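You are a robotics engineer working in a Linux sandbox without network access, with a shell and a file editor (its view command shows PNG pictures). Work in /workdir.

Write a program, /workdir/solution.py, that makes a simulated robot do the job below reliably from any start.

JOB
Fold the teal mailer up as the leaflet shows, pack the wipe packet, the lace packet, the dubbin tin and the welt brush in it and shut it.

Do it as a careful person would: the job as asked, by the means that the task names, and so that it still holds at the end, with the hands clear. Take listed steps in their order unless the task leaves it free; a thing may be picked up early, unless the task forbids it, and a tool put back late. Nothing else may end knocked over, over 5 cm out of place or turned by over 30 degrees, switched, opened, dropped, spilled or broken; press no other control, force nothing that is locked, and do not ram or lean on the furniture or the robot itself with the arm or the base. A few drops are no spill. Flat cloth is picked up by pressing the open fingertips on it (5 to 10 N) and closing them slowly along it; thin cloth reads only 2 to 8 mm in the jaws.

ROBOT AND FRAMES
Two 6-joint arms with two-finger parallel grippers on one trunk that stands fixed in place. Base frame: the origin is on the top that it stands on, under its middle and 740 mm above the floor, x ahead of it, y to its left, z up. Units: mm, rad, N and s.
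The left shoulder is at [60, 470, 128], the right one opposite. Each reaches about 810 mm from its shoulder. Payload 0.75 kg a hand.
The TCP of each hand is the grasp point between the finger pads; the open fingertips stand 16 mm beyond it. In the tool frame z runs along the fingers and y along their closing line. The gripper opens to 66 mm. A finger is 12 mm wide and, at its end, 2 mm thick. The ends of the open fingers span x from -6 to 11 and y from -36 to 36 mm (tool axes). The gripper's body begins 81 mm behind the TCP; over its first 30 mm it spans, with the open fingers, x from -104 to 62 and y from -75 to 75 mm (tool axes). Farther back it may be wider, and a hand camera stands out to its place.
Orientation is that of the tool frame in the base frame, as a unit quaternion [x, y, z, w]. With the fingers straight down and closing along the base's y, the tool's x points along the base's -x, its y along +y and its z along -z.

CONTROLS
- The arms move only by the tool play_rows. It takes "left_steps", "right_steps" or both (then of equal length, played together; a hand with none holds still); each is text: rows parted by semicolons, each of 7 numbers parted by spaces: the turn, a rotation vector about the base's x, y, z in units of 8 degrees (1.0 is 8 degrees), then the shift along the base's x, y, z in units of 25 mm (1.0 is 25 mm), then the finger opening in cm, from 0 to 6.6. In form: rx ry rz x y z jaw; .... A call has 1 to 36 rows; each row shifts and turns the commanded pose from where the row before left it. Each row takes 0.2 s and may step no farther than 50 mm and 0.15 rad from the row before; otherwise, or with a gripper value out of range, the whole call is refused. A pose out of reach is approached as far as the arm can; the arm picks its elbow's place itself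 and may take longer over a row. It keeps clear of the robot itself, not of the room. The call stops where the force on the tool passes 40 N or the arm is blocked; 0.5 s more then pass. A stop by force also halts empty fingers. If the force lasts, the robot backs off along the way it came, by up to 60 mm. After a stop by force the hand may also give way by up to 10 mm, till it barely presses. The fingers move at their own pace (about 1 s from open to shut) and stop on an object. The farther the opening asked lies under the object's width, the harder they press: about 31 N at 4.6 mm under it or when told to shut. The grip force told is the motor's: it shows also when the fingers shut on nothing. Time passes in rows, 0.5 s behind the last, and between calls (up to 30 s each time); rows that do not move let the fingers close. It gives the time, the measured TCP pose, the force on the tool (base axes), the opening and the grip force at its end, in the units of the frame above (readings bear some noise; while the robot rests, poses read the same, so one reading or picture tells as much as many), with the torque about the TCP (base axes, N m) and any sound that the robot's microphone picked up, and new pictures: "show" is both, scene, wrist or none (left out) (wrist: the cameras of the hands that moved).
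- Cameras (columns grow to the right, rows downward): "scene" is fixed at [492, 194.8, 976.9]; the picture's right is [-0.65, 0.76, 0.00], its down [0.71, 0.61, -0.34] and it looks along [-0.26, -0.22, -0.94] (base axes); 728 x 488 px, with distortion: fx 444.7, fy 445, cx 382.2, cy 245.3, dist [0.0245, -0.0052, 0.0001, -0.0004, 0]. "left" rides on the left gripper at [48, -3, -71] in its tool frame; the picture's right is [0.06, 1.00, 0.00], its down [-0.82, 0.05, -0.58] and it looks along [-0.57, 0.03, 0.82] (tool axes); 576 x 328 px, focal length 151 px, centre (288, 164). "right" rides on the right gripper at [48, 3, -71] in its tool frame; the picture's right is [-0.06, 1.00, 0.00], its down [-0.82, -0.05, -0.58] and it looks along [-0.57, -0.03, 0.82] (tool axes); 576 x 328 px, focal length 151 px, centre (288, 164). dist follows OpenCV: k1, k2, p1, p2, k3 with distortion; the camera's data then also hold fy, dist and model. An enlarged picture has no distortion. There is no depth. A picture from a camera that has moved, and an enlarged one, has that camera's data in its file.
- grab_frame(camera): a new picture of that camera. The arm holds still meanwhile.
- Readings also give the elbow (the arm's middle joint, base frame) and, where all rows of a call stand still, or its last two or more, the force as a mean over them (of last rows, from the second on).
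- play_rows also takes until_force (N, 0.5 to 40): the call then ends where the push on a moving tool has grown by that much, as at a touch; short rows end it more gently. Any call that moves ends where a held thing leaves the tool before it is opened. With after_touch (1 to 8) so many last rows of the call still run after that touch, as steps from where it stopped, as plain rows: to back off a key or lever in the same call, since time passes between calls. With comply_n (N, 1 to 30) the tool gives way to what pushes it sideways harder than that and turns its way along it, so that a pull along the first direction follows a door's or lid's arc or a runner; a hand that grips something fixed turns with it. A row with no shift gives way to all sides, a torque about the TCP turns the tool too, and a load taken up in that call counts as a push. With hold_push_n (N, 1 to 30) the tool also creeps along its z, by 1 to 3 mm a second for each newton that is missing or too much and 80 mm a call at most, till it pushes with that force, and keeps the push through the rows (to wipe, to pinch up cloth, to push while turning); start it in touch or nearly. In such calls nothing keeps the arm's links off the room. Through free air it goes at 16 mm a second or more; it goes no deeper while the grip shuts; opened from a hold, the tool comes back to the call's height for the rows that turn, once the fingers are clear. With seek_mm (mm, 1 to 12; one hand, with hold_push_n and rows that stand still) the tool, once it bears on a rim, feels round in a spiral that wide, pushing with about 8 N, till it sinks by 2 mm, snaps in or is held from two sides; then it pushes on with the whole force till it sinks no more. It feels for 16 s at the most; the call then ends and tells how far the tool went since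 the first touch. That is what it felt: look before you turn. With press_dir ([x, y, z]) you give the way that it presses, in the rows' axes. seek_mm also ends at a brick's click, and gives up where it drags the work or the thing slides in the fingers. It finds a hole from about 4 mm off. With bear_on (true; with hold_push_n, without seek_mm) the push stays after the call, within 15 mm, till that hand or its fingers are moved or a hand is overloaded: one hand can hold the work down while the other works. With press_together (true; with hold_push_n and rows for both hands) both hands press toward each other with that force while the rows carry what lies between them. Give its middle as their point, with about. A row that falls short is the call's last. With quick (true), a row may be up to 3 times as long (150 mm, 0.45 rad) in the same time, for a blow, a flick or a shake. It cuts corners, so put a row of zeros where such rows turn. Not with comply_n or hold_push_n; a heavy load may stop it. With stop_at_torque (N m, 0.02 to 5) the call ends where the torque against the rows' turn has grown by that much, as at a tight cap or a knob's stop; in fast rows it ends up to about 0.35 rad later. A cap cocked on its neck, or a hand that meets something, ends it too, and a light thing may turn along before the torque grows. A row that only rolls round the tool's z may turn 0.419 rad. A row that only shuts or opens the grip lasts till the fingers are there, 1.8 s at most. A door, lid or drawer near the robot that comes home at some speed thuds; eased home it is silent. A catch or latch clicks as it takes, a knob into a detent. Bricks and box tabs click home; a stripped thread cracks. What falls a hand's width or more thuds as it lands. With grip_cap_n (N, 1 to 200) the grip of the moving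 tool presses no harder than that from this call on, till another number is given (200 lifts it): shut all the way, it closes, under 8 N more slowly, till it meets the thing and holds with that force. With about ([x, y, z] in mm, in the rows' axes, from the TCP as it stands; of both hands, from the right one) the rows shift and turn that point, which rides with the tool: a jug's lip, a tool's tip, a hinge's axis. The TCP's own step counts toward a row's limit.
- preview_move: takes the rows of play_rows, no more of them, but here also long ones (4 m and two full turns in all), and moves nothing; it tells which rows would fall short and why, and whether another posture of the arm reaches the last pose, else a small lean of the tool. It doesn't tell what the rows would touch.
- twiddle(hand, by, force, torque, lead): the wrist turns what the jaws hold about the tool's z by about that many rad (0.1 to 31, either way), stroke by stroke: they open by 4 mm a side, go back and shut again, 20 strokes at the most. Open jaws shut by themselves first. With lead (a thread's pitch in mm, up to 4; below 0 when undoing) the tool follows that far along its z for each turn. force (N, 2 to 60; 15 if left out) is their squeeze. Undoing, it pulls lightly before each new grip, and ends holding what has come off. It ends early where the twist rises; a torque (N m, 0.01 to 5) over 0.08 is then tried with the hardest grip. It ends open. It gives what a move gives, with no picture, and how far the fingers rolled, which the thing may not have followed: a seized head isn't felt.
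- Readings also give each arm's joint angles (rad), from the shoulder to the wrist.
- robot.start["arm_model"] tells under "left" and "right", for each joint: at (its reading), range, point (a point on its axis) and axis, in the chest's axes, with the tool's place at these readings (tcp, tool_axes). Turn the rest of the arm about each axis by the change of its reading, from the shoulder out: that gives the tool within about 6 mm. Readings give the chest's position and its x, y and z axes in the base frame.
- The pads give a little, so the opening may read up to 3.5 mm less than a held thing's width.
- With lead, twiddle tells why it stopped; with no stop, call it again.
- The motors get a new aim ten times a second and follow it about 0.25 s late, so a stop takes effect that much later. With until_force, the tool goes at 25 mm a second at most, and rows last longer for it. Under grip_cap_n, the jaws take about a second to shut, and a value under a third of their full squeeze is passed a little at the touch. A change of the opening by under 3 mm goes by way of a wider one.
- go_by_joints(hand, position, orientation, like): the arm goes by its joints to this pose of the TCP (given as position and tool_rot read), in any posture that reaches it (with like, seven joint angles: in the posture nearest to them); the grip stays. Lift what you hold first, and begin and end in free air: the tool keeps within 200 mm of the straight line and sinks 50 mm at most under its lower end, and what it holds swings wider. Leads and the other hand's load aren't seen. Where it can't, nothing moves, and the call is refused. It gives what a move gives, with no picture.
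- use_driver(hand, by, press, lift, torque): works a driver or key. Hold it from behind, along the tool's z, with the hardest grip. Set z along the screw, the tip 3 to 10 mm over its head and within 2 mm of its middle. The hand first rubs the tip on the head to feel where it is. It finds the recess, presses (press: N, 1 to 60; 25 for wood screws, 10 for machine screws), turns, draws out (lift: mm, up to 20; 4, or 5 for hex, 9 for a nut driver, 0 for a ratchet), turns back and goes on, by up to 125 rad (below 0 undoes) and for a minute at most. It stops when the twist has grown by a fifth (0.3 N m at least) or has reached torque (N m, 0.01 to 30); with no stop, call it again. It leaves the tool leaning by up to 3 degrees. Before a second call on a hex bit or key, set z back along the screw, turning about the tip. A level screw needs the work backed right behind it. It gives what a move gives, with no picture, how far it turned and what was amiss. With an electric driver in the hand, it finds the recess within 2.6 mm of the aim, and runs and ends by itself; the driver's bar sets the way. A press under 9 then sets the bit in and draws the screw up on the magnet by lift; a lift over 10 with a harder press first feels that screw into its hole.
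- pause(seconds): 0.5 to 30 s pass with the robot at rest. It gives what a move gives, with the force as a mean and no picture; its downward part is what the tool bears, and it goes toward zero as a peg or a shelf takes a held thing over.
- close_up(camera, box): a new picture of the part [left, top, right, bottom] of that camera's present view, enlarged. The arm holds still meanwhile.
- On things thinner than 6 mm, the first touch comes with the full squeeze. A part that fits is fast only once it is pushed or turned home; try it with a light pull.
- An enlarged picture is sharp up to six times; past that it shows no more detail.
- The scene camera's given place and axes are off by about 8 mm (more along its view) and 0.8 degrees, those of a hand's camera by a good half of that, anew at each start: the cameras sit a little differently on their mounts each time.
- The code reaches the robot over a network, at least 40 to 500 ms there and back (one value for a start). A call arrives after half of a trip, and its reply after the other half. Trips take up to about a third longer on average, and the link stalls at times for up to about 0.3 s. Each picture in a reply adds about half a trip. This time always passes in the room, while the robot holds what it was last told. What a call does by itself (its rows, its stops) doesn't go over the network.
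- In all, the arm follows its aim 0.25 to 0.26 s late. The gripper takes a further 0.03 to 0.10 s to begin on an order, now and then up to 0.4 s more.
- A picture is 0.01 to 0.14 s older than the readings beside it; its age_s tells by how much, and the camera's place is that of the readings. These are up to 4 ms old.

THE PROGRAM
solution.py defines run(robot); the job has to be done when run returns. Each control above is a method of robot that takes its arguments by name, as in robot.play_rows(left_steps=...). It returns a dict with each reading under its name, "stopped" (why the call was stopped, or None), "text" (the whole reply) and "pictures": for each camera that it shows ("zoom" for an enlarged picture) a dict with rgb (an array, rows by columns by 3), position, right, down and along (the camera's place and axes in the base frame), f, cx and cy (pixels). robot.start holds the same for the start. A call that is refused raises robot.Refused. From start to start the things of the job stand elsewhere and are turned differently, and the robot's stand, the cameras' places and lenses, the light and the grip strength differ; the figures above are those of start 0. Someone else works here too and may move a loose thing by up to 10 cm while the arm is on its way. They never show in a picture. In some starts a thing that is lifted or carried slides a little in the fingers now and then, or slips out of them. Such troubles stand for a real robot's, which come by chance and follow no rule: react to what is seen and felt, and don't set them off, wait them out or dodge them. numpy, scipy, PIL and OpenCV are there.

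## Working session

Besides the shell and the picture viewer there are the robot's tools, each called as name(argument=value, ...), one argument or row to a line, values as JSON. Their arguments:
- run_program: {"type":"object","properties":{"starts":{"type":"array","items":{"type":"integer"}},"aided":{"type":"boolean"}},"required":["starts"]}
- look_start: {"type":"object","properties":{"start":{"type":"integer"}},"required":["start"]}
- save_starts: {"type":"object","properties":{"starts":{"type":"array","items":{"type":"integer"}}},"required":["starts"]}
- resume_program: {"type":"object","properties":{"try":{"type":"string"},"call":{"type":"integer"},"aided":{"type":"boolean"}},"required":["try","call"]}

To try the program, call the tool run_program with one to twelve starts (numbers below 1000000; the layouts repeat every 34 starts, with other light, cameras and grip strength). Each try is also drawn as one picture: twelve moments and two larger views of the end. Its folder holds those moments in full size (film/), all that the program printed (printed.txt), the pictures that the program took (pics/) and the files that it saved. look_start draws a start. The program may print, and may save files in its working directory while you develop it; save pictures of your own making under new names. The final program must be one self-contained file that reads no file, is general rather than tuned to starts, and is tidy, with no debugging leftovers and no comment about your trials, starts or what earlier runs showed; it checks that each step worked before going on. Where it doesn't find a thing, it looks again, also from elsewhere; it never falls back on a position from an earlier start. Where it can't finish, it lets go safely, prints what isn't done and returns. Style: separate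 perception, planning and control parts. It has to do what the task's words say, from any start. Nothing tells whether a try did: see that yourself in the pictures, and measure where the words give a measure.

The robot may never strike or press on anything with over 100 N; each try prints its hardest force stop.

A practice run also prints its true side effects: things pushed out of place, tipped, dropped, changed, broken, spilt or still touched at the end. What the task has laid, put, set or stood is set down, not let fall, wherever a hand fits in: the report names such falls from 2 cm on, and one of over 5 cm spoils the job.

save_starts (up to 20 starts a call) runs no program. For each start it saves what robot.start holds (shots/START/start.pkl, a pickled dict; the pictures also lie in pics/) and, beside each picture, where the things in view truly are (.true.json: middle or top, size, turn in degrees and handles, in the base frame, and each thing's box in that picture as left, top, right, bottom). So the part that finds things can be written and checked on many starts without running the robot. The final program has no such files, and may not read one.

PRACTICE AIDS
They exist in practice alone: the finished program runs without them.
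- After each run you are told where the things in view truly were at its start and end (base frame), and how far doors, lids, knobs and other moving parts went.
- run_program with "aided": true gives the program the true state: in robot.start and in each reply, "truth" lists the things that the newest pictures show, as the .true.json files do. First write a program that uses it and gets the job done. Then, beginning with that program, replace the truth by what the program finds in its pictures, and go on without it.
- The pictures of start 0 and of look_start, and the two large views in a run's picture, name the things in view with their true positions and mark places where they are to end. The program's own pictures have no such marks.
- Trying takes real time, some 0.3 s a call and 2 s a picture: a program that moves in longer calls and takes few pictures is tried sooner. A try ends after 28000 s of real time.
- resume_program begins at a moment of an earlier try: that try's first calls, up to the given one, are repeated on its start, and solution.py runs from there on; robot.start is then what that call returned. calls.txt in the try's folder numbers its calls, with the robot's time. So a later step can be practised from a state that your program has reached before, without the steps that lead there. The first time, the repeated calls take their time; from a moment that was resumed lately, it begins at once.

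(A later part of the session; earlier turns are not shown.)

```bash
cd /workdir; ls; wc -l src/*
```

```text
build.py
dev
lg
mk
old
pics
runs
shots
solution.py
src
start0
tools
view
  122 src/1_geometry.py
  130 src/2_model.py
  264 src/3_perception.py
  117 src/4_things.py
  322 src/5_control.py
  379 src/6_planning.py
  122 src/7_lookout.py
  553 src/8_steps.py
 2009 total
```

```bash
cd /workdir; cat src/1_geometry.py src/2_model.py
```

```text
"""Fold a roll-end mailer from its flat blank, pack four things in it and shut it.

Parts: geometry, the mailer's model, perception, arm control, planning, and the job's steps.
Lengths are in mm, forces in N, crease angles in degrees, joint angles in rad.
"""
import re
from copy import copy
from dataclasses import dataclass, replace
from functools import partial
from itertools import product

import cv2
import numpy as np
from scipy.spatial.transform import Rotation

# ======================================================================================
# Geometry
# ======================================================================================

LEFT, RIGHT = 1, -1
SIDES = (LEFT, RIGHT)
HAND = {LEFT: "left", RIGHT: "right"}
EX, EY, UP = np.eye(3)


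class Trouble(Exception):
    """A step did not go as planned; it may be tried again."""


def expect(condition, complaint):
    if not condition:
        raise Trouble(complaint)


def sind(angle):
    return np.sin(np.radians(angle))


def cosd(angle):
    return np.cos(np.radians(angle))


def unit(v):
    v = np.asarray(v, float)
    return v / np.maximum(np.linalg.norm(v, axis=-1, keepdims=True), 1e-9)


def turn(axis, angle):
    """The rotation by `angle` rad about a unit axis."""
    x, y, z = axis
    cross = np.array([[0, -z, y], [z, 0, -x], [-y, x, 0]])
    return np.eye(3) + np.sin(angle) * cross + (1 - np.cos(angle)) * cross @ cross


def rotvec(R):
    return Rotation.from_matrix(R).as_rotvec()


def pose(p=(0, 0, 0), R=np.eye(3)):
    T = np.eye(4)
    T[:3, :3], T[:3, 3] = R, p
    return T


def hinged(point, axis, angle):
    """The motion that turns by `angle` rad about the line through `point`."""
    R = turn(axis, angle)
    return pose(point - R @ point, R)


def planar(x, y, yaw):
    return pose([x, y, 0], turn(UP, yaw))


def yaw_of(T):
    return np.arctan2(T[1, 0], T[0, 0])


def twist(x):
    return pose(x[:3], turn(unit(x[3:6]), np.linalg.norm(x[3:6])))


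def inverse(T):
    return pose(-T[:3, :3].T @ T[:3, 3], T[:3, :3].T)


def put(T, points):
    return np.asarray(points, float) @ T[:3, :3].T + T[:3, 3]


def is_near(place, goal, distance, degrees):
    return np.linalg.norm(place[:2, 3] - goal[:2, 3]) < distance and abs(yaw_of(inverse(goal) @ place)) < np.radians(degrees)


def blend(A, B, t):
    """The pose at the fraction t of the straight way from A to B."""
    spin = rotvec(B[:3, :3] @ A[:3, :3].T)
    return pose(A[:3, 3] + (B[:3, 3] - A[:3, 3]) * t, turn(unit(spin), np.linalg.norm(spin) * t) @ A[:3, :3])


def frame(z, y):
    """Axes with the given z, and y as near to the given one as it can be."""
    z = unit(z)
    y = unit(y - z * np.dot(y, z))
    return np.c_[np.cross(y, z), y, z]


def robust_step(residuals, x, sigma, scale, weight=1.0):
    """One Gauss-Newton step that discounts residuals beyond `scale`; x has a zero-mean prior of width sigma.

    Returns the new x, the residuals there and the covariance of x.
    """
    r = residuals(x)
    J = np.array([(residuals(x + 0.01 * e) - r) / 0.01 for e in np.diag(sigma)]).T.reshape(len(r), len(x))
    step = np.zeros(len(x))
    for width in scale * np.array([3, 3, 1, 1, 1, 1]):
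        w = weight / (1 + ((r + J @ step) / width) ** 2)
        information = J.T @ (J * w[:, None]) + np.eye(len(x))
        step = -np.linalg.solve(information, J.T @ (w * r) + x / sigma)
    return x + step * sigma, r + J @ step, np.linalg.inv(information) * np.outer(sigma, sigma)


# ======================================================================================
# The mailer's model
#
# Its frame lies under the middle of its floor: X runs toward the front wall, Y to the
# robot's left. A name that ends in + or - is the panel on the +Y or -Y side.
# ======================================================================================

CARD = 3.0
FRONT, BACK, LID, TUCK = 59.0, -59.0, -120.4, -235.0  # X of the creases on the flat blank
EAR, OUTER, TOP, INNER, WING = 95.0, 98.2, 159.4, 166.1, 87.6  # Y of the creases on the + side
SIGN = {LEFT: "+", RIGHT: "-"}


@dataclass
class Panel:
    parent: str
    pivot: np.ndarray
    axis: np.ndarray
    outline: np.ndarray


def cut_blank():
    panels = {}

    def add(name, parent, pivot, axis, outline):
        panels[name] = Panel(parent, np.array([*pivot, CARD / 2]), axis, np.array(outline, float))

    def add_whole(name, parent, x, axis, half):
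        add(name, parent, (x, 0), axis, half + [(a, -b) for a, b in half[::-1]])

    notch = [(119.7 - 11 * sind(a), 11 * cosd(a)) for a in (0, 30, 60, 89)]
    add_whole("floor", "", 0, EY, [(FRONT, OUTER), (BACK, OUTER)])
    add_whole("front", "floor", FRONT, -EY, [(FRONT, EAR), (119.7, EAR)] + notch)
    add_whole("back", "floor", BACK, EY, [(BACK, EAR), (LID, EAR)])
    add_whole("lid", "back", LID, EY, [(LID, WING), (TUCK, WING)])
    add_whole("tuck", "lid", TUCK, EY, [(TUCK, 82.3), (-268, 82.3), (-279, 79.4), (-287, 71.3), (-290, 60.3)])

    def both_ends(half):
        return half + [(-a, b) for a, b in half[::-1]]

    ear = [(62.5, EAR), (118.2, EAR), (116, 124.8), (101.9, 149.4), (66.5, 149.4), (62.5, 145.4)]
    inner = [(56.4, INNER), (53.3, 224.4), (42, 224.4), (40, 226), (22, 226), (20, 224.4)]
    wing = [(-123.3, WING), (-228, WING), (-210, 138.6), (-171.3, 138.6), (-149, 125.5), (-135, 113), (-126, 100)]
    for side, sign in SIGN.items():
        for name, parent, y, outline in (
            ("front ear", "front", EAR, ear),
            ("back ear", "back", EAR, [(-a, b) for a, b in ear]),
            ("outer", "floor", OUTER, both_ends([(FRONT, OUTER), (60.4, 104), (60.4, TOP)])),
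            ("top", "outer" + sign, TOP, both_ends([(56.4, TOP), (56.4, INNER)])),
            ("inner", "top" + sign, INNER, both_ends(inner)),
            ("wing", "lid", WING, wing),
        ):
            add(name + sign, parent, (0, side * y), side * EX, [(a, side * b) for a, b in outline])
    return panels


PANELS = cut_blank()
INDEX = {name: i for i, name in enumerate(PANELS)}


def fold(angles):
    """The placement of each panel, in the order of PANELS, for the given crease angles."""
    placed = np.tile(np.eye(4), (len(PANELS), 1, 1))
    for i, (name, panel) in enumerate(PANELS.items()):
        if panel.parent:
            placed[i] = placed[INDEX[panel.parent]] @ hinged(panel.pivot, panel.axis, np.radians(angles.get(name, 0)))
    return placed


def outside(name, angles, X, Y):
    """Where the blank's point (X, Y) lies on the outer face of a panel, and the normal that points away from it."""
    T = fold(angles)[INDEX[name]]
    return put(T, [X, Y, 0]), -T[:3, 2]


def carried_by(names):
    """Which panels move with the creases of the named ones."""
    moved = set(names)
    for name, panel in PANELS.items():
        if panel.parent in moved:
            moved.add(name)
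    return np.array([name in moved for name in PANELS])


def draw_blank():
    """The flat blank at 2 pixels a mm, each pixel holding its panel's index, or -1."""
    chart = np.full((1300, 1300), -1, np.int16)
    for i, panel in enumerate(PANELS.values()):
        cv2.fillPoly(chart, [np.int32(np.round((panel.outline * 2 + 650) * 16))], i, shift=4)
    return chart


CHART = draw_blank()


def panel_at(xy):
    cell = np.clip(xy * 2 + 650.5, 0, 1299).astype(int)
    return CHART[cell[..., 1], cell[..., 0]]


@dataclass
class Samples:
    """Points along the panels' outlines, on the flat blank."""

    panel: np.ndarray
    xy: np.ndarray
    tangent: np.ndarray
    outward: np.ndarray
    crease: np.ndarray


def sample_outlines(step=4.0):
    rows = []
    for i, panel in enumerate(PANELS.values()):
        corners, following = panel.outline, np.roll(panel.outline, -1, 0)
        winding = np.sign((corners[:, 0] * following[:, 1] - corners[:, 1] * following[:, 0]).sum())
        for a, b in zip(corners, following):
            count, tangent = int(np.linalg.norm(b - a) / step), unit(b - a)
            outward = winding * np.array([tangent[1], -tangent[0]])
            for xy in a + (b - a) * (np.arange(count)[:, None] + 0.5) / max(count, 1):
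                neighbour = panel_at(xy + outward)
                if neighbour < i or neighbour < 0:  # a crease is sampled once, with the panel that it carries
                    rows.append([i, *xy, *tangent, 0, *outward, 0, neighbour >= 0])
    rows = np.array(rows)
    return Samples(rows[:, 0].astype(int), rows[:, 1:3], rows[:, 3:6], rows[:, 6:9], rows[:, 9] > 0)


SAMPLES = sample_outlines()
```

```bash
cd /workdir; cat src/4_things.py src/7_lookout.py
```

```text
# ======================================================================================
# Perception: the things to be packed
# ======================================================================================

# Colours as log(red / green), log(blue / green) and log(green), each less the table's: [(mean, tolerance), ...].
TABLE = [((0, 0, -0.1), (0.1, 0.1, 0.5))]
WHITE = [((-0.245, 0.205, 0.68), (0.11, 0.11, 0.42))]
CREAM = [((-0.22, 0.16, 0.68), (0.11, 0.11, 0.42))]
YELLOW = [((-0.07, -0.72, 0.46), (0.13, 0.42, 0.38)), ((-0.2, -0.3, 0.48), (0.13, 0.3, 0.36))]  # plain, and in a lamp's glare
RED = [((0.8, 0.08, -0.8), (0.55, 0.25, 0.8))]
LIGHT_WOOD = [((-0.04, -0.07, 0.4), (0.08, 0.08, 0.24))]
TEAL_INK = [((-0.85, 0.24, 0.1), (0.45, 0.2, 0.8)), ((-0.5, 0.24, 0.35), (0.18, 0.15, 0.4))]
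METAL = [((-0.2, 0.17, 0.5), (0.11, 0.11, 0.65))]
SHADED_WOOD = [((-0.05, -0.09, 0.15), (0.07, 0.06, 0.45))]
TUFTS = [((-0.06, 0.01, -0.9), (0.11, 0.11, 0.6))]  # bristles, with wood between them
BRISTLES = [((-0.25, 0.13, -1.5), (0.2, 0.18, 0.8))]


@dataclass(eq=False)
class Face:
    """How a thing looks from above with one of its faces up, and its length, width and height as it so lies."""

    size: tuple
    colour: list
    trim: list = None  # the colour of a round face's rim, or of a stripe along a long side
    trim_width: float = 0
    round: bool = False

    def zones(self, yaw, step):
        """Its plain part, its trim and the ring around it, as masks of `step` mm a cell."""
        half = np.array(self.size[:2]) / 2
        cells = np.arange(-(np.hypot(*half) // step) - 4, np.hypot(*half) // step + 4.5) * step
        uv = np.stack(np.meshgrid(cells, cells), -1) @ turn(UP, yaw)[:2, :2]
        out = np.linalg.norm(uv, axis=-1) - half[0] if self.round else (np.abs(uv) - half).max(-1)
        top = np.clip(0.5 - out / step, 0, 1)
        trim = top * np.clip(0.5 + ((out if self.round else uv[..., 1] - half[1]) + self.trim_width) / step, 0, 1) * bool(self.trim)
        return top - trim, trim, np.clip(0.5 - (out - 3 * step - 2) / step, 0, 1) - top


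class Thing:
    """A thing to be packed; its place is the frame under its middle, with X along its length."""

    def __init__(self, name, top, underside, edge):
        self.name, self.faces = name, (top, underside, edge)
        self.face, self.place = top, None
        self.lifts = 0  # how often the fingers have gone for it since it was last set down

    @property
    def size(self):
        return self.face.size

    def moved(self, place, face=None):
        twin = copy(self)
        twin.place, twin.face = place, face or self.face
        return twin

    def outline(self, margin=0.0):
        corners = np.array([[1, 1, 0], [-1, 1, 0], [-1, -1, 0], [1, -1, 0]])
        return put(self.place, corners * (np.array(self.size) / 2 + margin))

    def frames(self, any_way=False):
        """The frames in which it looks the same as in its own, or those turned any way."""
        return [self.place @ planar(0, 0, yaw) for yaw in np.radians(np.arange(0, 360, 15 if any_way or self.face.round else 180))]


def things_to_pack():
    return [
        Thing("wipe packet", Face((70, 48, 17), WHITE, TEAL_INK, 9.6), Face((70, 48, 17), WHITE), Face((70, 17, 48), WHITE)),
        Thing("lace packet", Face((75, 40, 17), YELLOW, TEAL_INK, 8), Face((75, 40, 17), YELLOW), Face((75, 17, 40), YELLOW)),
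        Thing("dubbin tin", Face((55, 55, 18), CREAM, RED, 5, True), Face((55, 55, 18), METAL, round=True), Face((50, 18, 50), METAL, RED, 9)),
        Thing("welt brush", Face((80, 26, 20), LIGHT_WOOD), Face((80, 26, 16), TUFTS), Face((80, 20, 26), SHADED_WOOD, BRISTLES, 8)),
    ]


def likeness(colours, colour, shaded=False):
    gaps = np.array([(colours - mean) / tolerance for mean, tolerance in colour]) / [1, 1, 4 if shaded else 1]
    return np.exp(-((gaps**2).sum(-1).min(0) ** 2) / 2).astype(np.float32)


def from_above(view, low, high, height, step):
    """The level plane at a height as the view shows it, in colours less the table's; also the cells' places."""
    cells = np.stack(np.meshgrid(*(np.arange(a, b, step) for a, b in zip(low, high)), [height]), -1)[:, :, 0]
    pixels, depths = view.project(cells)
    blur = max(0.3 * step * view.f / max(np.median(depths), 100), 0.3)
    colours = log_colours(look_up(cv2.GaussianBlur(view.image, (0, 0), blur), pixels)) - view.table
    colours[~view.shows(pixels, depths)] = 9
    table = likeness(colours, TABLE)
    window = (int(130 / step),) * 2
    colours[..., 2] -= cv2.blur(table * colours[..., 2], window) / (cv2.blur(table, window) + 0.02)
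    return colours, cells


def spot(face, view, low, high, box, ground=0.0):
    """Where between the corners low and high a view shows a thing's face: how well it does, and the place.

    It is sought on the table around the mailer's floor at `box`, or inside if the height of its ground is given.
    """
    yaws = np.arange(0, 1 if face.round else 360 if face.trim else 180, 12.0)
    for step, yaw_step in ((3.0, 3), (1.5, 1), (0.75, 0)):
        colours, cells = from_above(view, np.subtract(low, 70), np.add(high, 70), ground + face.size[2], step)
        plain, trimmed = (likeness(colours, colour, ground > 0) for colour in (face.colour, face.trim or face.colour))
        beyond = (np.abs(put(inverse(box), cells)[..., :2]) - [FRONT, OUTER]).max(-1)
        least_bare = np.where(cells[..., 0] < -40, 0.65, 0.2)  # the leaflet, with its white and teal, stands behind the mast
        on_table = (cv2.blur(likeness(colours, TABLE), (int(120 / step),) * 2) > least_bare) & (beyond > face.size[1] / 2 - 4)
        allowed = (beyond < -10 if ground else on_table) & (cells[..., :2] >= low).all(-1) & (cells[..., :2] <= high).all(-1)
        options = []
        for yaw in yaws:
            body, trim, ring = (zone / max(zone.sum(), 1) for zone in face.zones(np.radians(yaw), step))
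            score = cv2.filter2D(plain, -1, body - ring)
            if face.trim:
                score *= np.sqrt(np.abs(cv2.filter2D(trimmed, -1, trim)))
            best = np.unravel_index(np.where(allowed, score, -1).argmax(), score.shape)
            options.append((score[best] * allowed[best], *cells[best][:2], yaw))
        score, x, y, yaw = max(options)
        low, high = np.array([x, y]) - 2 * step, np.array([x, y]) + 2 * step
        yaws = [0] if face.round else yaw + yaw_step * np.arange(-3, 4)
    return score, pose([0, 0, ground]) @ planar(x, y, np.radians(yaw))
# ======================================================================================
# Looking: the cameras at work
# ======================================================================================

BLANK_BOUNDS = np.array([[x, y, 0] for x in (-290, 130) for y in (-230, 230)])
GOOD_AGREEMENT, LEAST_AGREEMENT = 0.55, 0.28
GOOD_LIKENESS, LEAST_LIKENESS = 0.5, 0.3


class Lookout:
    """Keeps track of the mailer and the things."""

    def __init__(self, rig):
        self.rig = rig
        self.mailer = Mailer()

    def find_blank(self):
        self.mailer.place = planar(260, 25, 0)
        view = self.rig.view()
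        expect(self.mailer.search(view, 156, 45) > 0.4, "the blank is not in sight")
        self.mailer.refine([view], 8, {})

    def calibrate(self):
        """Learn the errors of both arms and of all cameras, and the blank's true place, from views of the blank."""
        rig, place, ahead = self.rig, self.mailer.place, 90
        sightings = []
        for ways in calibration_ways(place):
            ways = {side: [way] for side, way in ways.items() if rig.arm[side].posture(way.pose) is not None}
            if ways:
                rig.move(ways, speed=200)
            for side in ways:
                seen, fit = fit_camera(rig.view(side), place, ahead, [14] * 3 + [0.08] * 3, 30)
                if fit.inliers > 60:
                    spread = fit.covariance + np.diag([0.3] * 3 + [0.002] * 3) ** 2
                    sightings.append((side, rig.arm[side].q, inverse(place) @ seen, np.linalg.inv(np.linalg.cholesky(spread))))

        def split(x):
            left, right, shift = np.split(x, [len(ERROR_SIGMA), 2 * len(ERROR_SIGMA)])
            return {LEFT: left, RIGHT: right}, place @ planar(*shift)

        def residuals(x):
            errors, blank = split(x)
            gaps = [(weight, inverse(blank @ seen) @ rig.arm[side].camera(q, errors[side]) @ pose([0, 0, ahead]))
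                    for side, q, seen, weight in sightings]
            return np.concatenate([weight @ np.r_[gap[:3, 3], rotvec(gap[:3, :3])] for weight, gap in gaps])

        fewest = min(sum(sighting[0] == side for sighting in sightings) for side in SIDES)
        expect(fewest >= 5, "the hands' cameras saw too little of the blank")
        sigma = np.r_[ERROR_SIGMA, ERROR_SIGMA, 15, 15, 0.02]
        x = np.zeros(len(sigma))
        for scale in (30, 5, 2.5):
            x, misfit, _ = robust_step(residuals, x, sigma, scale)
        expect(np.mean(np.abs(misfit) > 3) <= 0.1, "the views of the blank disagree")
        errors, self.mailer.place = split(x)
        for side, arm in rig.arm.items():
            arm.errors = errors[side]
            arm.goal = arm.true(arm.aim)

    def calibrate_scene(self):
        rig, place = self.rig, self.mailer.place
        rig.move(outlook(230, 330), speed=200)
        rig.scene_correction = np.eye(4)
        view = rig.view(points=put(place, BLANK_BOUNDS * 1.1))
        told, apparent = view.pose, Mailer(place)
        apparent.search(view, 36, 0)
        apparent.refine([view], 8, {})
        view.pose = place @ inverse(apparent.place) @ told
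        seen, fit = fit_camera(view, place, 0, [10, 10, 18] + [0.015] * 3, 8)
        expect(fit.inliers >= 80, "the scene camera saw too little of the blank")
        rig.scene_correction = seen @ inverse(told)

    def examine(self, mailer, doubts):
        """Fit a mailer's place and crease angles to enlarged pictures; returns how well these then bear it out."""
        views = [self.rig.view(side, mailer.bounds()) for side in (None, *SIDES)]
        names = [name for doubt in doubts for name in doubt[0]]
        mailer.refine(views, 18, {}, ~carried_by(names))
        for doubt in doubts:
            mailer.choose(views, doubt)
        yielding = [name for name, angle in mailer.angles.items() if abs(angle) > 20 and not name.startswith(("top", "inner"))]
        mailer.refine(views, 5, dict.fromkeys(yielding, 2) | dict.fromkeys(names, 5))
        return mailer.agreement(views)

    def look(self, *doubts):
        """Bring the mailer's place up to date, and the crease angles in doubt; a doubt lists the options for some of them."""
        mailer = self.mailer
        strayed = Mailer(mailer.place, mailer.angles)
        agreement = self.examine(mailer, doubts)
        if agreement < GOOD_AGREEMENT:
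            strayed.search(self.rig.view(), 132, 40)
            if not is_near(strayed.place, mailer.place, 8, 3):
                there = self.examine(strayed, doubts)
                if there > agreement + 0.1:
                    agreement, mailer.place, mailer.angles = there, strayed.place, strayed.angles
        expect(agreement > LEAST_AGREEMENT, "the mailer does not look as expected")

    def find_things(self, things):
        """Look for those of the things whose place is unknown, from more and more places until each is clearly seen."""
        scores = {thing.name: LEAST_LIKENESS for thing in things if thing.place is None}
        for x, y in ((230, 330), (280, 130), (170, 230), (330, 330), (280, 450)):
            sought = [thing for thing in things if scores.get(thing.name, 1) < GOOD_LIKENESS]
            if sought:
                self.rig.move(outlook(x, y), speed=200)
                for view, thing in product([self.rig.view(side) for side in (None, *SIDES)], sought):
                    score, place = spot(thing, view, (-110, -620), (540, 620), self.mailer.place)
                    if score > scores[thing.name]:
                        scores[thing.name], thing.place = score, place
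        for thing in things:
            expect(thing.place is not None, f"the {thing.name} is not in sight")

    def sight(self, thing, side, near, within):
        """The thing's place as a hand's camera sees it, up to `within` mm from the place `near`; None if it is not there."""
        middle = near[:3, 3]
        view = self.rig.view(side, middle + np.array([[x, y, 10] for x in (-1, 1) for y in (-1, 1)]) * [within + 50, within + 50, 1])
        score, place = spot(thing, view, middle[:2] - within, middle[:2] + within, self.mailer.place, middle[2])
        return place if score > LEAST_LIKENESS else None

    def sight_in_box(self, thing, side):
        """The thing's place if a hand's camera sees it in the box, on the floor or on another thing."""
        box, view = self.mailer.place, self.rig.view(side)
        options = [spot(thing, view, box[:2, 3] - 100, box[:2, 3] + 100, box, ground) for ground in (CARD, CARD + 17)]
        score, place = max(options, key=lambda option: option[0])
        return place if score > LEAST_LIKENESS else None
```

```bash
cd /workdir; cat src/6_planning.py
```

```text
# ======================================================================================
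# Planning: where the hands go
#
# Ways are written in the mailer's frame for the left hand; placed() mirrors them for the right.
# A crease springs back to about 0.57 * (its largest angle - 12 degrees), so all are bent too far.
# ======================================================================================

FOLDING_PLACE = planar(220, 0, 0)  # both hands reach all panels
RAISING_PLACE = planar(336, 0, -0.04)  # the lid, which lay under the robot's mast, rises clear of it
ROLLING_PLACE = planar(230, 0, 0)
SHUTTING_PLACE = planar(172, 0, 0)  # the wrists can bend far enough to pinch the wings
OFF_LID = -0.2 * EX  # added to the fingers' direction, it leans a hand away from the open lid


def at(tip, z, y, jaw=0.0, finger=0, close=None, **more):
    """The way that puts the fingertips at `tip`, or with finger = +-1 one of them; the jaws may then `close` further."""
    offset = finger * (jaw / 2 + 1)
    return Way(tool_at(tip, z, np.asarray(y, float), offset), jaw if close is None else close, finger=offset, **more)


def placed(way, side, place):
    mirror = np.diag([1.0, side, 1, 1])
    T = None if way.pose is None else place @ mirror @ way.pose @ mirror
    return replace(way, pose=T, push=(place @ mirror)[:3, :3] @ way.push, finger=way.finger * side)


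def tipped(way, pivot, axis, angle):
    """The way that tips the held mailer by `angle` degrees about a line on the table."""
    return Way(pose(3 * UP) @ hinged(pivot, axis, np.radians(angle)) @ way.pose)


def slant(heading, dip):
    """Tool z and y for fingers that dip below the level: inward from the side at heading 0, from the front at 90."""
    level = np.array([-sind(heading), -cosd(heading), 0])
    return level * cosd(dip) - UP * sind(dip), -level * sind(dip) - UP * cosd(dip)


def vantage(place, side):
    """Clear of the mailer at that place, which the hand's camera sees from there."""
    return placed(at((np.clip(place[0, 3] + 20, 200, 360), 250, 190), (-0.1, -0.45, -1), EY, 66, swing=True), side, np.eye(4))


def outlook(x, y):
    """High over a place on the table, for both hands."""
    return {side: [placed(at((x, y, 200), -UP, EY, 66, swing=True), side, np.eye(4))] for side in SIDES}


def calibration_ways(place):
    """Varied poses from which each hand's camera sees the flat blank."""
    middle = pose([np.clip(place[0, 3], 220, 300), place[1, 3] / 2, 110])
    for x, y, forward, inward, roll in (
        (0, 150, 0, 0.3, -40), (50, 150, -0.7, 0.3, 0), (-60, 130, -0.3, 0.6, -100), (-20, 170, -0.9, 0.9, -130),
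        (40, 130, 0.1, 0.2, 60), (0, 170, -0.2, 1.0, 110), (-90, 140, 0, 0.4, -10), (70, 140, 0.5, 0.3, -70),
    ):
        T = tool_at([x, y, 0], [forward, -inward, -1], EY) @ planar(0, 0, np.radians(roll))
        yield {side: placed(Way(T, 66, swing=True), side, middle) for side in SIDES}


def pinning(X, Y, lean, force, y=-EX, jaw=50):
    """Set both fingertips on the flat card and press it to the table."""

    def above(height, **more):
        return at((X, Y, height), (*lean, -1), y, jaw, **more)

    return [above(110, swing=True), above(15), above(5, speed=25), above(5, push=-force * UP, rows=3)]


def nip_back_ear(angle, height=0, force=0, shut=False, **more):
    """One fingertip on the back ear's crease, the other at its edge, tilted about the first by `angle`."""
    span = 61.4
    width = span - (3 + angle / 20 if angle else 0)
    along, into = EY * cosd(angle - 2.15) + UP * sind(angle - 2.15), EY * sind(angle - 2.15) - UP * cosd(angle - 2.15)
    close = 46 if shut else 66 if angle else span
    return at((-86, EAR - 4.5 + (span - width) / 2, CARD + height), into, along, width, -1, close, push=-force * UP, **more)


def behind_back_ear(angle, radius, force=0, **more):
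    point, normal = outside("back ear+", {"back ear+": angle}, -86, EAR + radius)
    return at(point + 2 * normal, *slant(25, np.interp(angle, [60, 160], [45, 75])), 38, 1, push=-force * normal, **more)


def back_ear_sweep(rest):
    """The approach to an ear that stands at the angle `rest`, and the way on: under its edge, over to flat, and back."""
    under = max(9, rest - 14)
    approach = [behind_back_ear(under + 36, 110, swing=True), behind_back_ear(under, 66)]
    over = [behind_back_ear(under + 2, 46, speed=30)]
    over += [behind_back_ear(a, np.interp(a, [20, 60], [46, 42]), 1.5) for a in np.linspace(under + 9, 172, 12)]
    flat = behind_back_ear(172, 42, 10, rows=2)
    back = [behind_back_ear(*p, speed=80) for p in ((168, 42, 1), (145, 44, 0.5), (120, 52), (105, 66), (100, 100))]
    return approach, over + [flat, flat] + back


def on_back_ear(back, lean, jaw, height=40, **more):
    """Jaws round the folded back ear, `height` from its crease, the fingers leaning forward by `lean` degrees."""
    point, normal = outside("back ear+", {"back": back, "back ear+": 93}, BACK - 32, EAR + height)
    return at(point - normal * CARD / 2, (sind(lean), 0, -cosd(lean)), EY, jaw, **more)


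def raising_back_wall(back, jaw=0, height=40, **more):
    """The pinched back ear as a lever: pushed round the crease while the floor is pinned, and then straight down."""
    round_crease = np.array([sind(back + 51), 0, cosd(back + 51)]) * np.interp(back, [0, 12, 60], [0, 6, 4.5])
    push = (round_crease if back <= 62 else np.array([1.5, 0, -8])) * (jaw == 0)
    return on_back_ear(back, 55 - 0.93 * back, jaw, height, push=push, **more)


def behind_front_wall(angle, radius, force=0, jaw=38, **more):
    point, normal = outside("front", {"front": angle}, FRONT + radius, 45)
    return at(point + normal, *slant(55, np.interp(angle, [60, 160], [42, 48])), jaw, 1, push=-force * normal, **more)


def front_wall_start():
    """Bend the front wall, whose edge lies between the open jaws, just enough for it to stay up a little."""
    up = [behind_front_wall(a, 49, 3.5, 66) for a in (20, 32, 44, 56)]
    return up + [behind_front_wall(*p, jaw=66) for p in ((40, 50, 1), (24, 56), (20, 80), (35, 110))]


def front_wall_sweep(rest):
    """The approach to the wall that stands at the angle `rest`, the way over to nearly flat, and the way back."""
    under = max(8, rest - 14)
    approach = [behind_front_wall(under + 32, 110, swing=True), behind_front_wall(under, 70)]
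    over = [behind_front_wall(under + 1, 50, speed=30)]
    for a in np.linspace(under + 12, 168, 16):
        over.append(behind_front_wall(a, np.interp(a, [20, 50], [50, 46]), np.interp(a, [135, 150], [3.5, 6])))
    back = [behind_front_wall(*p, speed=60) for p in ((165, 46, 3), (140, 46, 2), (115, 50, 1), (98, 58), (90, 75), (85, 95))]
    return approach, over, back


def on_front_wall(angle, radius, jaw, Y=22, **more):
    """Jaws round the raised front wall, their tips `radius` from its crease."""
    tip = (FRONT + radius * cosd(angle), Y + 0.35 * (radius - 42), CARD / 2 + radius * sind(angle))
    return at(tip, (-cosd(angle), -0.35, -sind(angle)), -EX, jaw, **more)


def front_ear_sweep(front):
    def behind(angle, force=0, lift=0, **more):
        point, normal = outside("front ear+", {"front": front, "front ear+": angle}, FRONT + 38, EAR + 44)
        return at(point + 6 * normal + lift * UP, -UP - 0.2 * normal, -EX, push=-force * normal, **more)

    over = [behind(a, 1.2, speed=60) for a in np.linspace(-45, 178, 12)]
    flat = behind(178, 3.5, rows=2)
    back = [behind(a, 1.2 * max(0, a - 90) / 90, speed=80) for a in np.linspace(170, 80, 7)]
    return [behind(-65, lift=60, swing=True), behind(-65)] + over + [flat, flat] + back + [behind(80, lift=60)]


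def behind_side(outer, top, inner, radius, force=0, dip=44, **more):
    """Shut fingers against the inner wall, `radius` from its crease."""
    point, normal = outside("inner+", {"outer+": outer, "top+": top, "inner+": inner}, 8, INNER + radius)
    z, y = slant(12, dip)
    return at(point + 4 * normal, z, np.cross(z, y), push=-force * normal, **more)


def side_sweep():
    """Stand the side up, then push near its top, which so creases before the inner wall's crease does."""
    return [behind_side(*p) for p in (
        (15, 2, 2, 45, 1.5, 41), (28, 3, 3, 45, 1.5, 35), (42, 3, 3, 44, 1.5, 29), (56, 4, 4, 38, 1.5, 25),
        (70, 4, 4, 28, 1.5, 22), (82, 4, 4, 26, 1.5, 22), (88, 6, 4, 26, 3, 24), (89, 15, 9, 26, 4.5, 30),
        (89, 30, 10, 26, 4.5, 38), (89, 45, 10, 26, 4.5, 46), (89, 60, 10, 26, 4.5, 54), (89, 75, 10, 26, 4.5, 62),
        (89, 90, 10, 26, 4.5, 68), (89, 90, 10, 26, 4.5, 68), (86, 84, 10, 28, 0, 68), (78, 75, 10, 32, 0, 65),
        (62, 60, 6, 40, 0, 55), (52, 52, 4, 55, 0, 50), (42, 42, 2, 90, 0, 50),
    )]


def rolling_side():
    """Open fingers, one on the outer wall and one on the inner, that roll the side in and end astride it."""

    def inner_wall(outer, top, inner):
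        point, normal = outside("inner+", {"outer+": outer, "top+": top, "inner+": inner}, 0, INNER + 44)
        return point + 1.2 * normal, normal

    def raising(outer, top, dip, force=0, **more):
        point, normal = inner_wall(outer, top, 4)
        z, y = slant(0, dip)
        return at(point, z + OFF_LID, y, 66, -1, push=-force * normal, **more)

    def astride(top, inner, force, **more):
        point = inner_wall(89, top, inner)[0]
        width = OUTER + 3.5 - point[1]
        drop = np.clip(point[2] - 38, 1, np.sqrt(max(68**2 - width**2, 1)))
        z, y = slant(0, np.degrees(np.arctan2(width, drop)))
        return at(point, z + OFF_LID, y, np.hypot(width, drop) - 2, -1, push=-force * UP, **more)

    ready = [Way(pose(60 * UP) @ raising(15, 45, 38).pose, 66, swing=True), raising(15, 45, 38), raising(30, 45, 31)]
    roll = [raising(outer, 47, dip, force) for outer, dip, force in ((45, 27, 0.5), (60, 27, 1), (75, 29, 1.5), (88, 35, 2))]
    roll += [astride(*p) for p in ((62, 4, 2), (76, 5, 3), (88, 8, 3.5))]
    roll += [astride(*p, rows=2) for p in ((88, 8, 3.5), (90, 20, 3.5), (90, 32, 3.5), (90, 45, 3.5), (88, 60, 2), (84, 76, 0), (80, 88, -2))]
    return ready, roll


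def on_side_wall(jaw, height=30, X=0, **more):
    return at((X, EAR, height), -UP + OFF_LID, EY, jaw, **more)


def pinching(name, angles, X, Y, heading, jaw, back=0, **more):
    """Jaws round a flap at the blank's point (X, Y), come in from its side edge at `heading`, or `back` mm short of it."""
    T = fold(angles)[INDEX[name]]
    z = T[:3, :3] @ [cosd(heading), -sind(heading), 0]
    return at(put(T, [X, Y, CARD / 2]) - back * z, z, T[:3, 2], jaw, **more)


def on_tuck(angles, tuck, jaw=0, back=0, **more):
    return pinching("tuck", dict(angles, tuck=tuck), TUCK - 24, 63, 50, jaw, back, **more)


def beside_tuck(angles):
    return pinching("tuck", angles, TUCK - 24, 97, 35, 44, swing=True)


def beside_wing(angles):
    return pinching("wing+", angles, LID - 70, WING + 66, 26, 44, swing=True)


def on_wing(angles, wing, lid, jaw=0, back=0, down=0, **more):
    angles = dict(angles, **{"wing+": wing, "lid": lid})
    return pinching("wing+", angles, LID - 76, WING + 33, 39, jaw, back, push=-down * UP, **more)


def backstop():
    """Set the fingertips on the table behind the back wall, so that the box cannot slide away."""

    def behind(*tip, **more):
        return at(tip, (0.6, -1, -1), EX, **more)

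    return ([behind(-85, 125, 90, swing=True), behind(-79, 80, 30), behind(-74, 62, 17)],
            [behind(-68, 62, 9, speed=30), behind(-67, 62, 6, speed=20), behind(-67, 62, 6, push=-9 * UP, rows=3)])


def astride_tuck(angles, lid, tuck, back=0, **more):
    """One fingertip on the lid and one on the tuck flap, beyond the lid's middle."""
    angles = dict(angles, lid=lid, tuck=tuck)
    on_lid, on_flap = (point + 1.5 * normal for point, normal in (
        outside("lid", angles, TUCK + 22, -50), outside("tuck", angles, TUCK - 30, -50)))
    across = unit(on_flap - on_lid)
    z = unit(np.cross(EY, across) - 0.4 * EY)
    return at(on_lid - back * z, z, across, min(66, np.linalg.norm(on_flap - on_lid) - 2), -1, **more)


def pressing_lid(angles, lid, force=0, height=0, dip=90, jaw=56, **more):
    """One fingertip on the lid; the other passes in front of the front wall."""
    point = outside("lid", dict(angles, lid=lid), TUCK + 22, -50)[0]
    z, y = slant(90, dip)
    return at(point + (1.5 + height) * UP, z - 0.4 * EY, y, jaw, -1, push=-force * UP, **more)


# ======================================================================================
# Planning: the things
# ======================================================================================

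STACKS = (planar(-6, -30, 0), planar(-6, 30, 0))  # in the box, clear of the wings and the tuck flap
GRIP = tool_at((0, 0, 4), (-sind(15), 0, -cosd(15)), EY)  # in a thing's frame; it leans away from the open lid
HAND_OUTLINE = put(GRIP, [(x, y, -90) for x in (-22, 22) for y in (-76, 0, 76)] + [(60, 0, -85), (-110, -24, -120), (-110, 24, -120)])
CARRY_HEIGHT, HOVER_HEIGHT = 30, 70
MAST, OPEN_LID = (60, 60), (140, 160)  # up to which x, and how far to either side, each is in the hand's way


def gap(points, polygon):
    """How far the nearest of some points lies outside a convex polygon."""
    hull = cv2.convexHull(polygon[:, :2].astype(np.float32))
    return min(-cv2.pointPolygonTest(hull, (float(x), float(y)), True) for x, y, *_ in points)


def working_areas(place):
    """Convex areas that the blank sweeps from where it lies, and in which the hands work low."""
    parts = [[(x, y, 0) for x in xs for y in (-half, half)] for xs, half in (((-61, 61), 226), ((-120, 120), 150), ((-290, -120), 139))]
    way = [blend(place, FOLDING_PLACE, t) for t in np.linspace(0, 1, 5)]
    areas = [np.r_[put(a, part), put(b, part)] for a, b in zip(way, way[1:]) for part in parts]
    areas += [np.r_[put(FOLDING_PLACE, part), put(RAISING_PLACE, part)] for part in parts]
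    hands = [[(x, y, 0) for x in xs for y in (-half, half)] for xs, half in (((-35, 60), 270), ((-210, 150), 215))]
    return areas + [put(FOLDING_PLACE, part) for part in hands]


def room_around(thing, areas):
    corners = thing.outline()
    rim = np.concatenate([np.linspace(a, b, 3, endpoint=False) for a, b in zip(corners, np.roll(corners, 1, 0))])
    return min(gap(rim, area) for area in areas)


def packing_place(thing, packed):
    """The place for a thing, in the mailer's frame, on the lower of the stacks that the packed things make."""

    def top(stack):
        outline = replace(thing, place=stack).outline(3)
        below = [other for other in packed if min(room_around(other, [outline]), gap([other.place[:3, 3]], outline)) < 0]
        return max([other.place[2, 3] + other.size[2] for other in below] + [CARD])

    stack = min(STACKS, key=top)
    return pose(top(stack) * UP) @ stack


def over(place, height, jaw=None, **more):
    return Way(pose(height * UP) @ place @ GRIP, jaw, **more)


def drawing(thing, frame, step):
    """Fingertips onto a thing's top, and the way on that slides it by `step`."""
    start, end = (pose((thing.size[2] - 3) * UP + step * share) @ frame for share in (-0.05, 1))
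    press = -7 * UP
    return ([over(start, 8, 24)],
            [over(start, 0, speed=25), over(start, 0, push=press, rows=3), over(end, 0, push=press, speed=50), over(end, 0, rows=4), over(end, 30)])


@dataclass
class Space:
    """Where one hand can go with a thing. A frame is that of the thing as the hand holds it, or would."""

    arm: Arm
    others: list  # the outlines of what else lies on the table
    obstacle: tuple

    def polar(self, frame):
        """A frame's distance and bearing from the arm's foot, and how far it is turned from that bearing."""
        x, y = frame[:2, 3] - shoulder(self.arm.side)[:2]
        bearing = np.arctan2(y, x)
        return np.array([np.hypot(x, y), bearing, yaw_of(planar(0, 0, -bearing) @ frame)])

    def framed(self, distance, bearing, turned):
        return planar(*shoulder(self.arm.side)[:2], bearing) @ planar(distance, 0, turned)

    def clearance(self, frame):
        """How far the hand keeps from the arm's foot, from the obstacle, and from what may stand beside or behind the arms."""
        distance, _, turned = self.polar(frame)
        x, y = put(frame, HAND_OUTLINE)[:, :2].T
        from_foot = distance - np.interp(abs(turned), [0, 0.5, 1, np.pi], [126, 153, 177, 265])
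        from_obstacle = np.maximum(x - self.obstacle[0], abs(y) - self.obstacle[1]).min()
        return min(from_foot, from_obstacle, 585 - abs(y).max(), x.min() + 110)

    def reaches(self, frame, margin=0):
        postures = (self.arm.posture(over(frame, height).pose) for height in (0, HOVER_HEIGHT))
        return self.clearance(frame) > margin and all(q is not None and q[4] > 0.3 for q in postures)

    def room(self, thing):
        return min([room_around(thing, [outline]) for outline in self.others] + [100])

    def grips(self, thing):
        """The frames in which the hand could take a thing where it lies, the best first."""

        def merit(frame):
            fingers = put(frame, [[x, y, 0] for x in (-8, 12) for y in (-42, 42)])
            room = min([gap(fingers, outline) for outline in self.others] + [12])
            return 0.3 * room + 0.05 * min(self.clearance(frame), 25) - abs(self.polar(frame)[2] - 0.5 * self.arm.side)

        return sorted(filter(self.reaches, thing.frames()), key=merit, reverse=True)

    def draw(self, thing):
        """For a thing that cannot be taken where it lies: the frame in which to press on it, and the step to slide it by."""

        def merit(step):
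            moved = replace(thing, place=pose(step) @ thing.place)
            beyond_edge = max(0, moved.outline()[:, 0].max() - max(335, thing.outline()[:, 0].max()))
            return min(max(map(self.clearance, moved.frames())), 20) + 0.5 * min(self.room(moved), 25) - 3 * beyond_edge

        steps = [length * turn(UP, heading) @ EX for length in (45, 70) for heading in np.radians(np.arange(0, 360, 20))]
        frames = replace(thing, round=True).frames()
        for step in sorted(steps, key=merit, reverse=True):
            frame = max(frames, key=lambda frame: min(self.clearance(frame), self.clearance(pose(step) @ frame)))
            if self.reaches(frame) and self.reaches(pose(step) @ frame):
                return frame, step
        raise Trouble(f"the {thing.name} is out of reach")

    def carrying(self, start, goal):
        """The way round the arm's foot from one frame to another, low over the table."""
        side, first, last = self.arm.side, self.polar(start), self.polar(goal)
        detours = [(d, -side * bearing, side * turned) for d in (150, 175, 210, 250) for bearing in (1.7, 1.45, 1.2, 0.9) for turned in (0, 0.4, 0.9, 1.5)]
        routes = [np.r_[np.linspace(first, via, 5)[1:], np.linspace(via, last, 5)[1:]] for via in [(first + last) / 2] + detours]

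        def merit(route):
            length = np.abs(np.diff(np.r_[[first], route], axis=0)).sum(0) @ [1, 200, 100]
            return min(min(self.clearance(self.framed(*point)) for point in route), 8) - 0.01 * length

        return [over(self.framed(*point), CARRY_HEIGHT) for point in max(routes, key=merit)]

    def parking_place(self, thing, areas):
        """The nearest place out of the areas at which the hand can set a thing down, and take it again beside the open lid."""
        side, later = self.arm.side, replace(self, obstacle=OPEN_LID)
        spots = [planar(x, side * y, yaw) for x in range(0, 301, 20) for y in range(220, 501, 20) for yaw in np.radians([0, -45 * side, 45 * side])]
        for place in sorted(spots, key=lambda place: np.linalg.norm(place[:2, 3] - thing.place[:2, 3])):
            parked = replace(thing, place=place)
            if later.clearance(place) > 12 and room_around(parked, areas) > 25 and self.room(parked) > 35 and self.reaches(place):
                return place
        raise Trouble(f"there is no room to put the {thing.name} aside")
```

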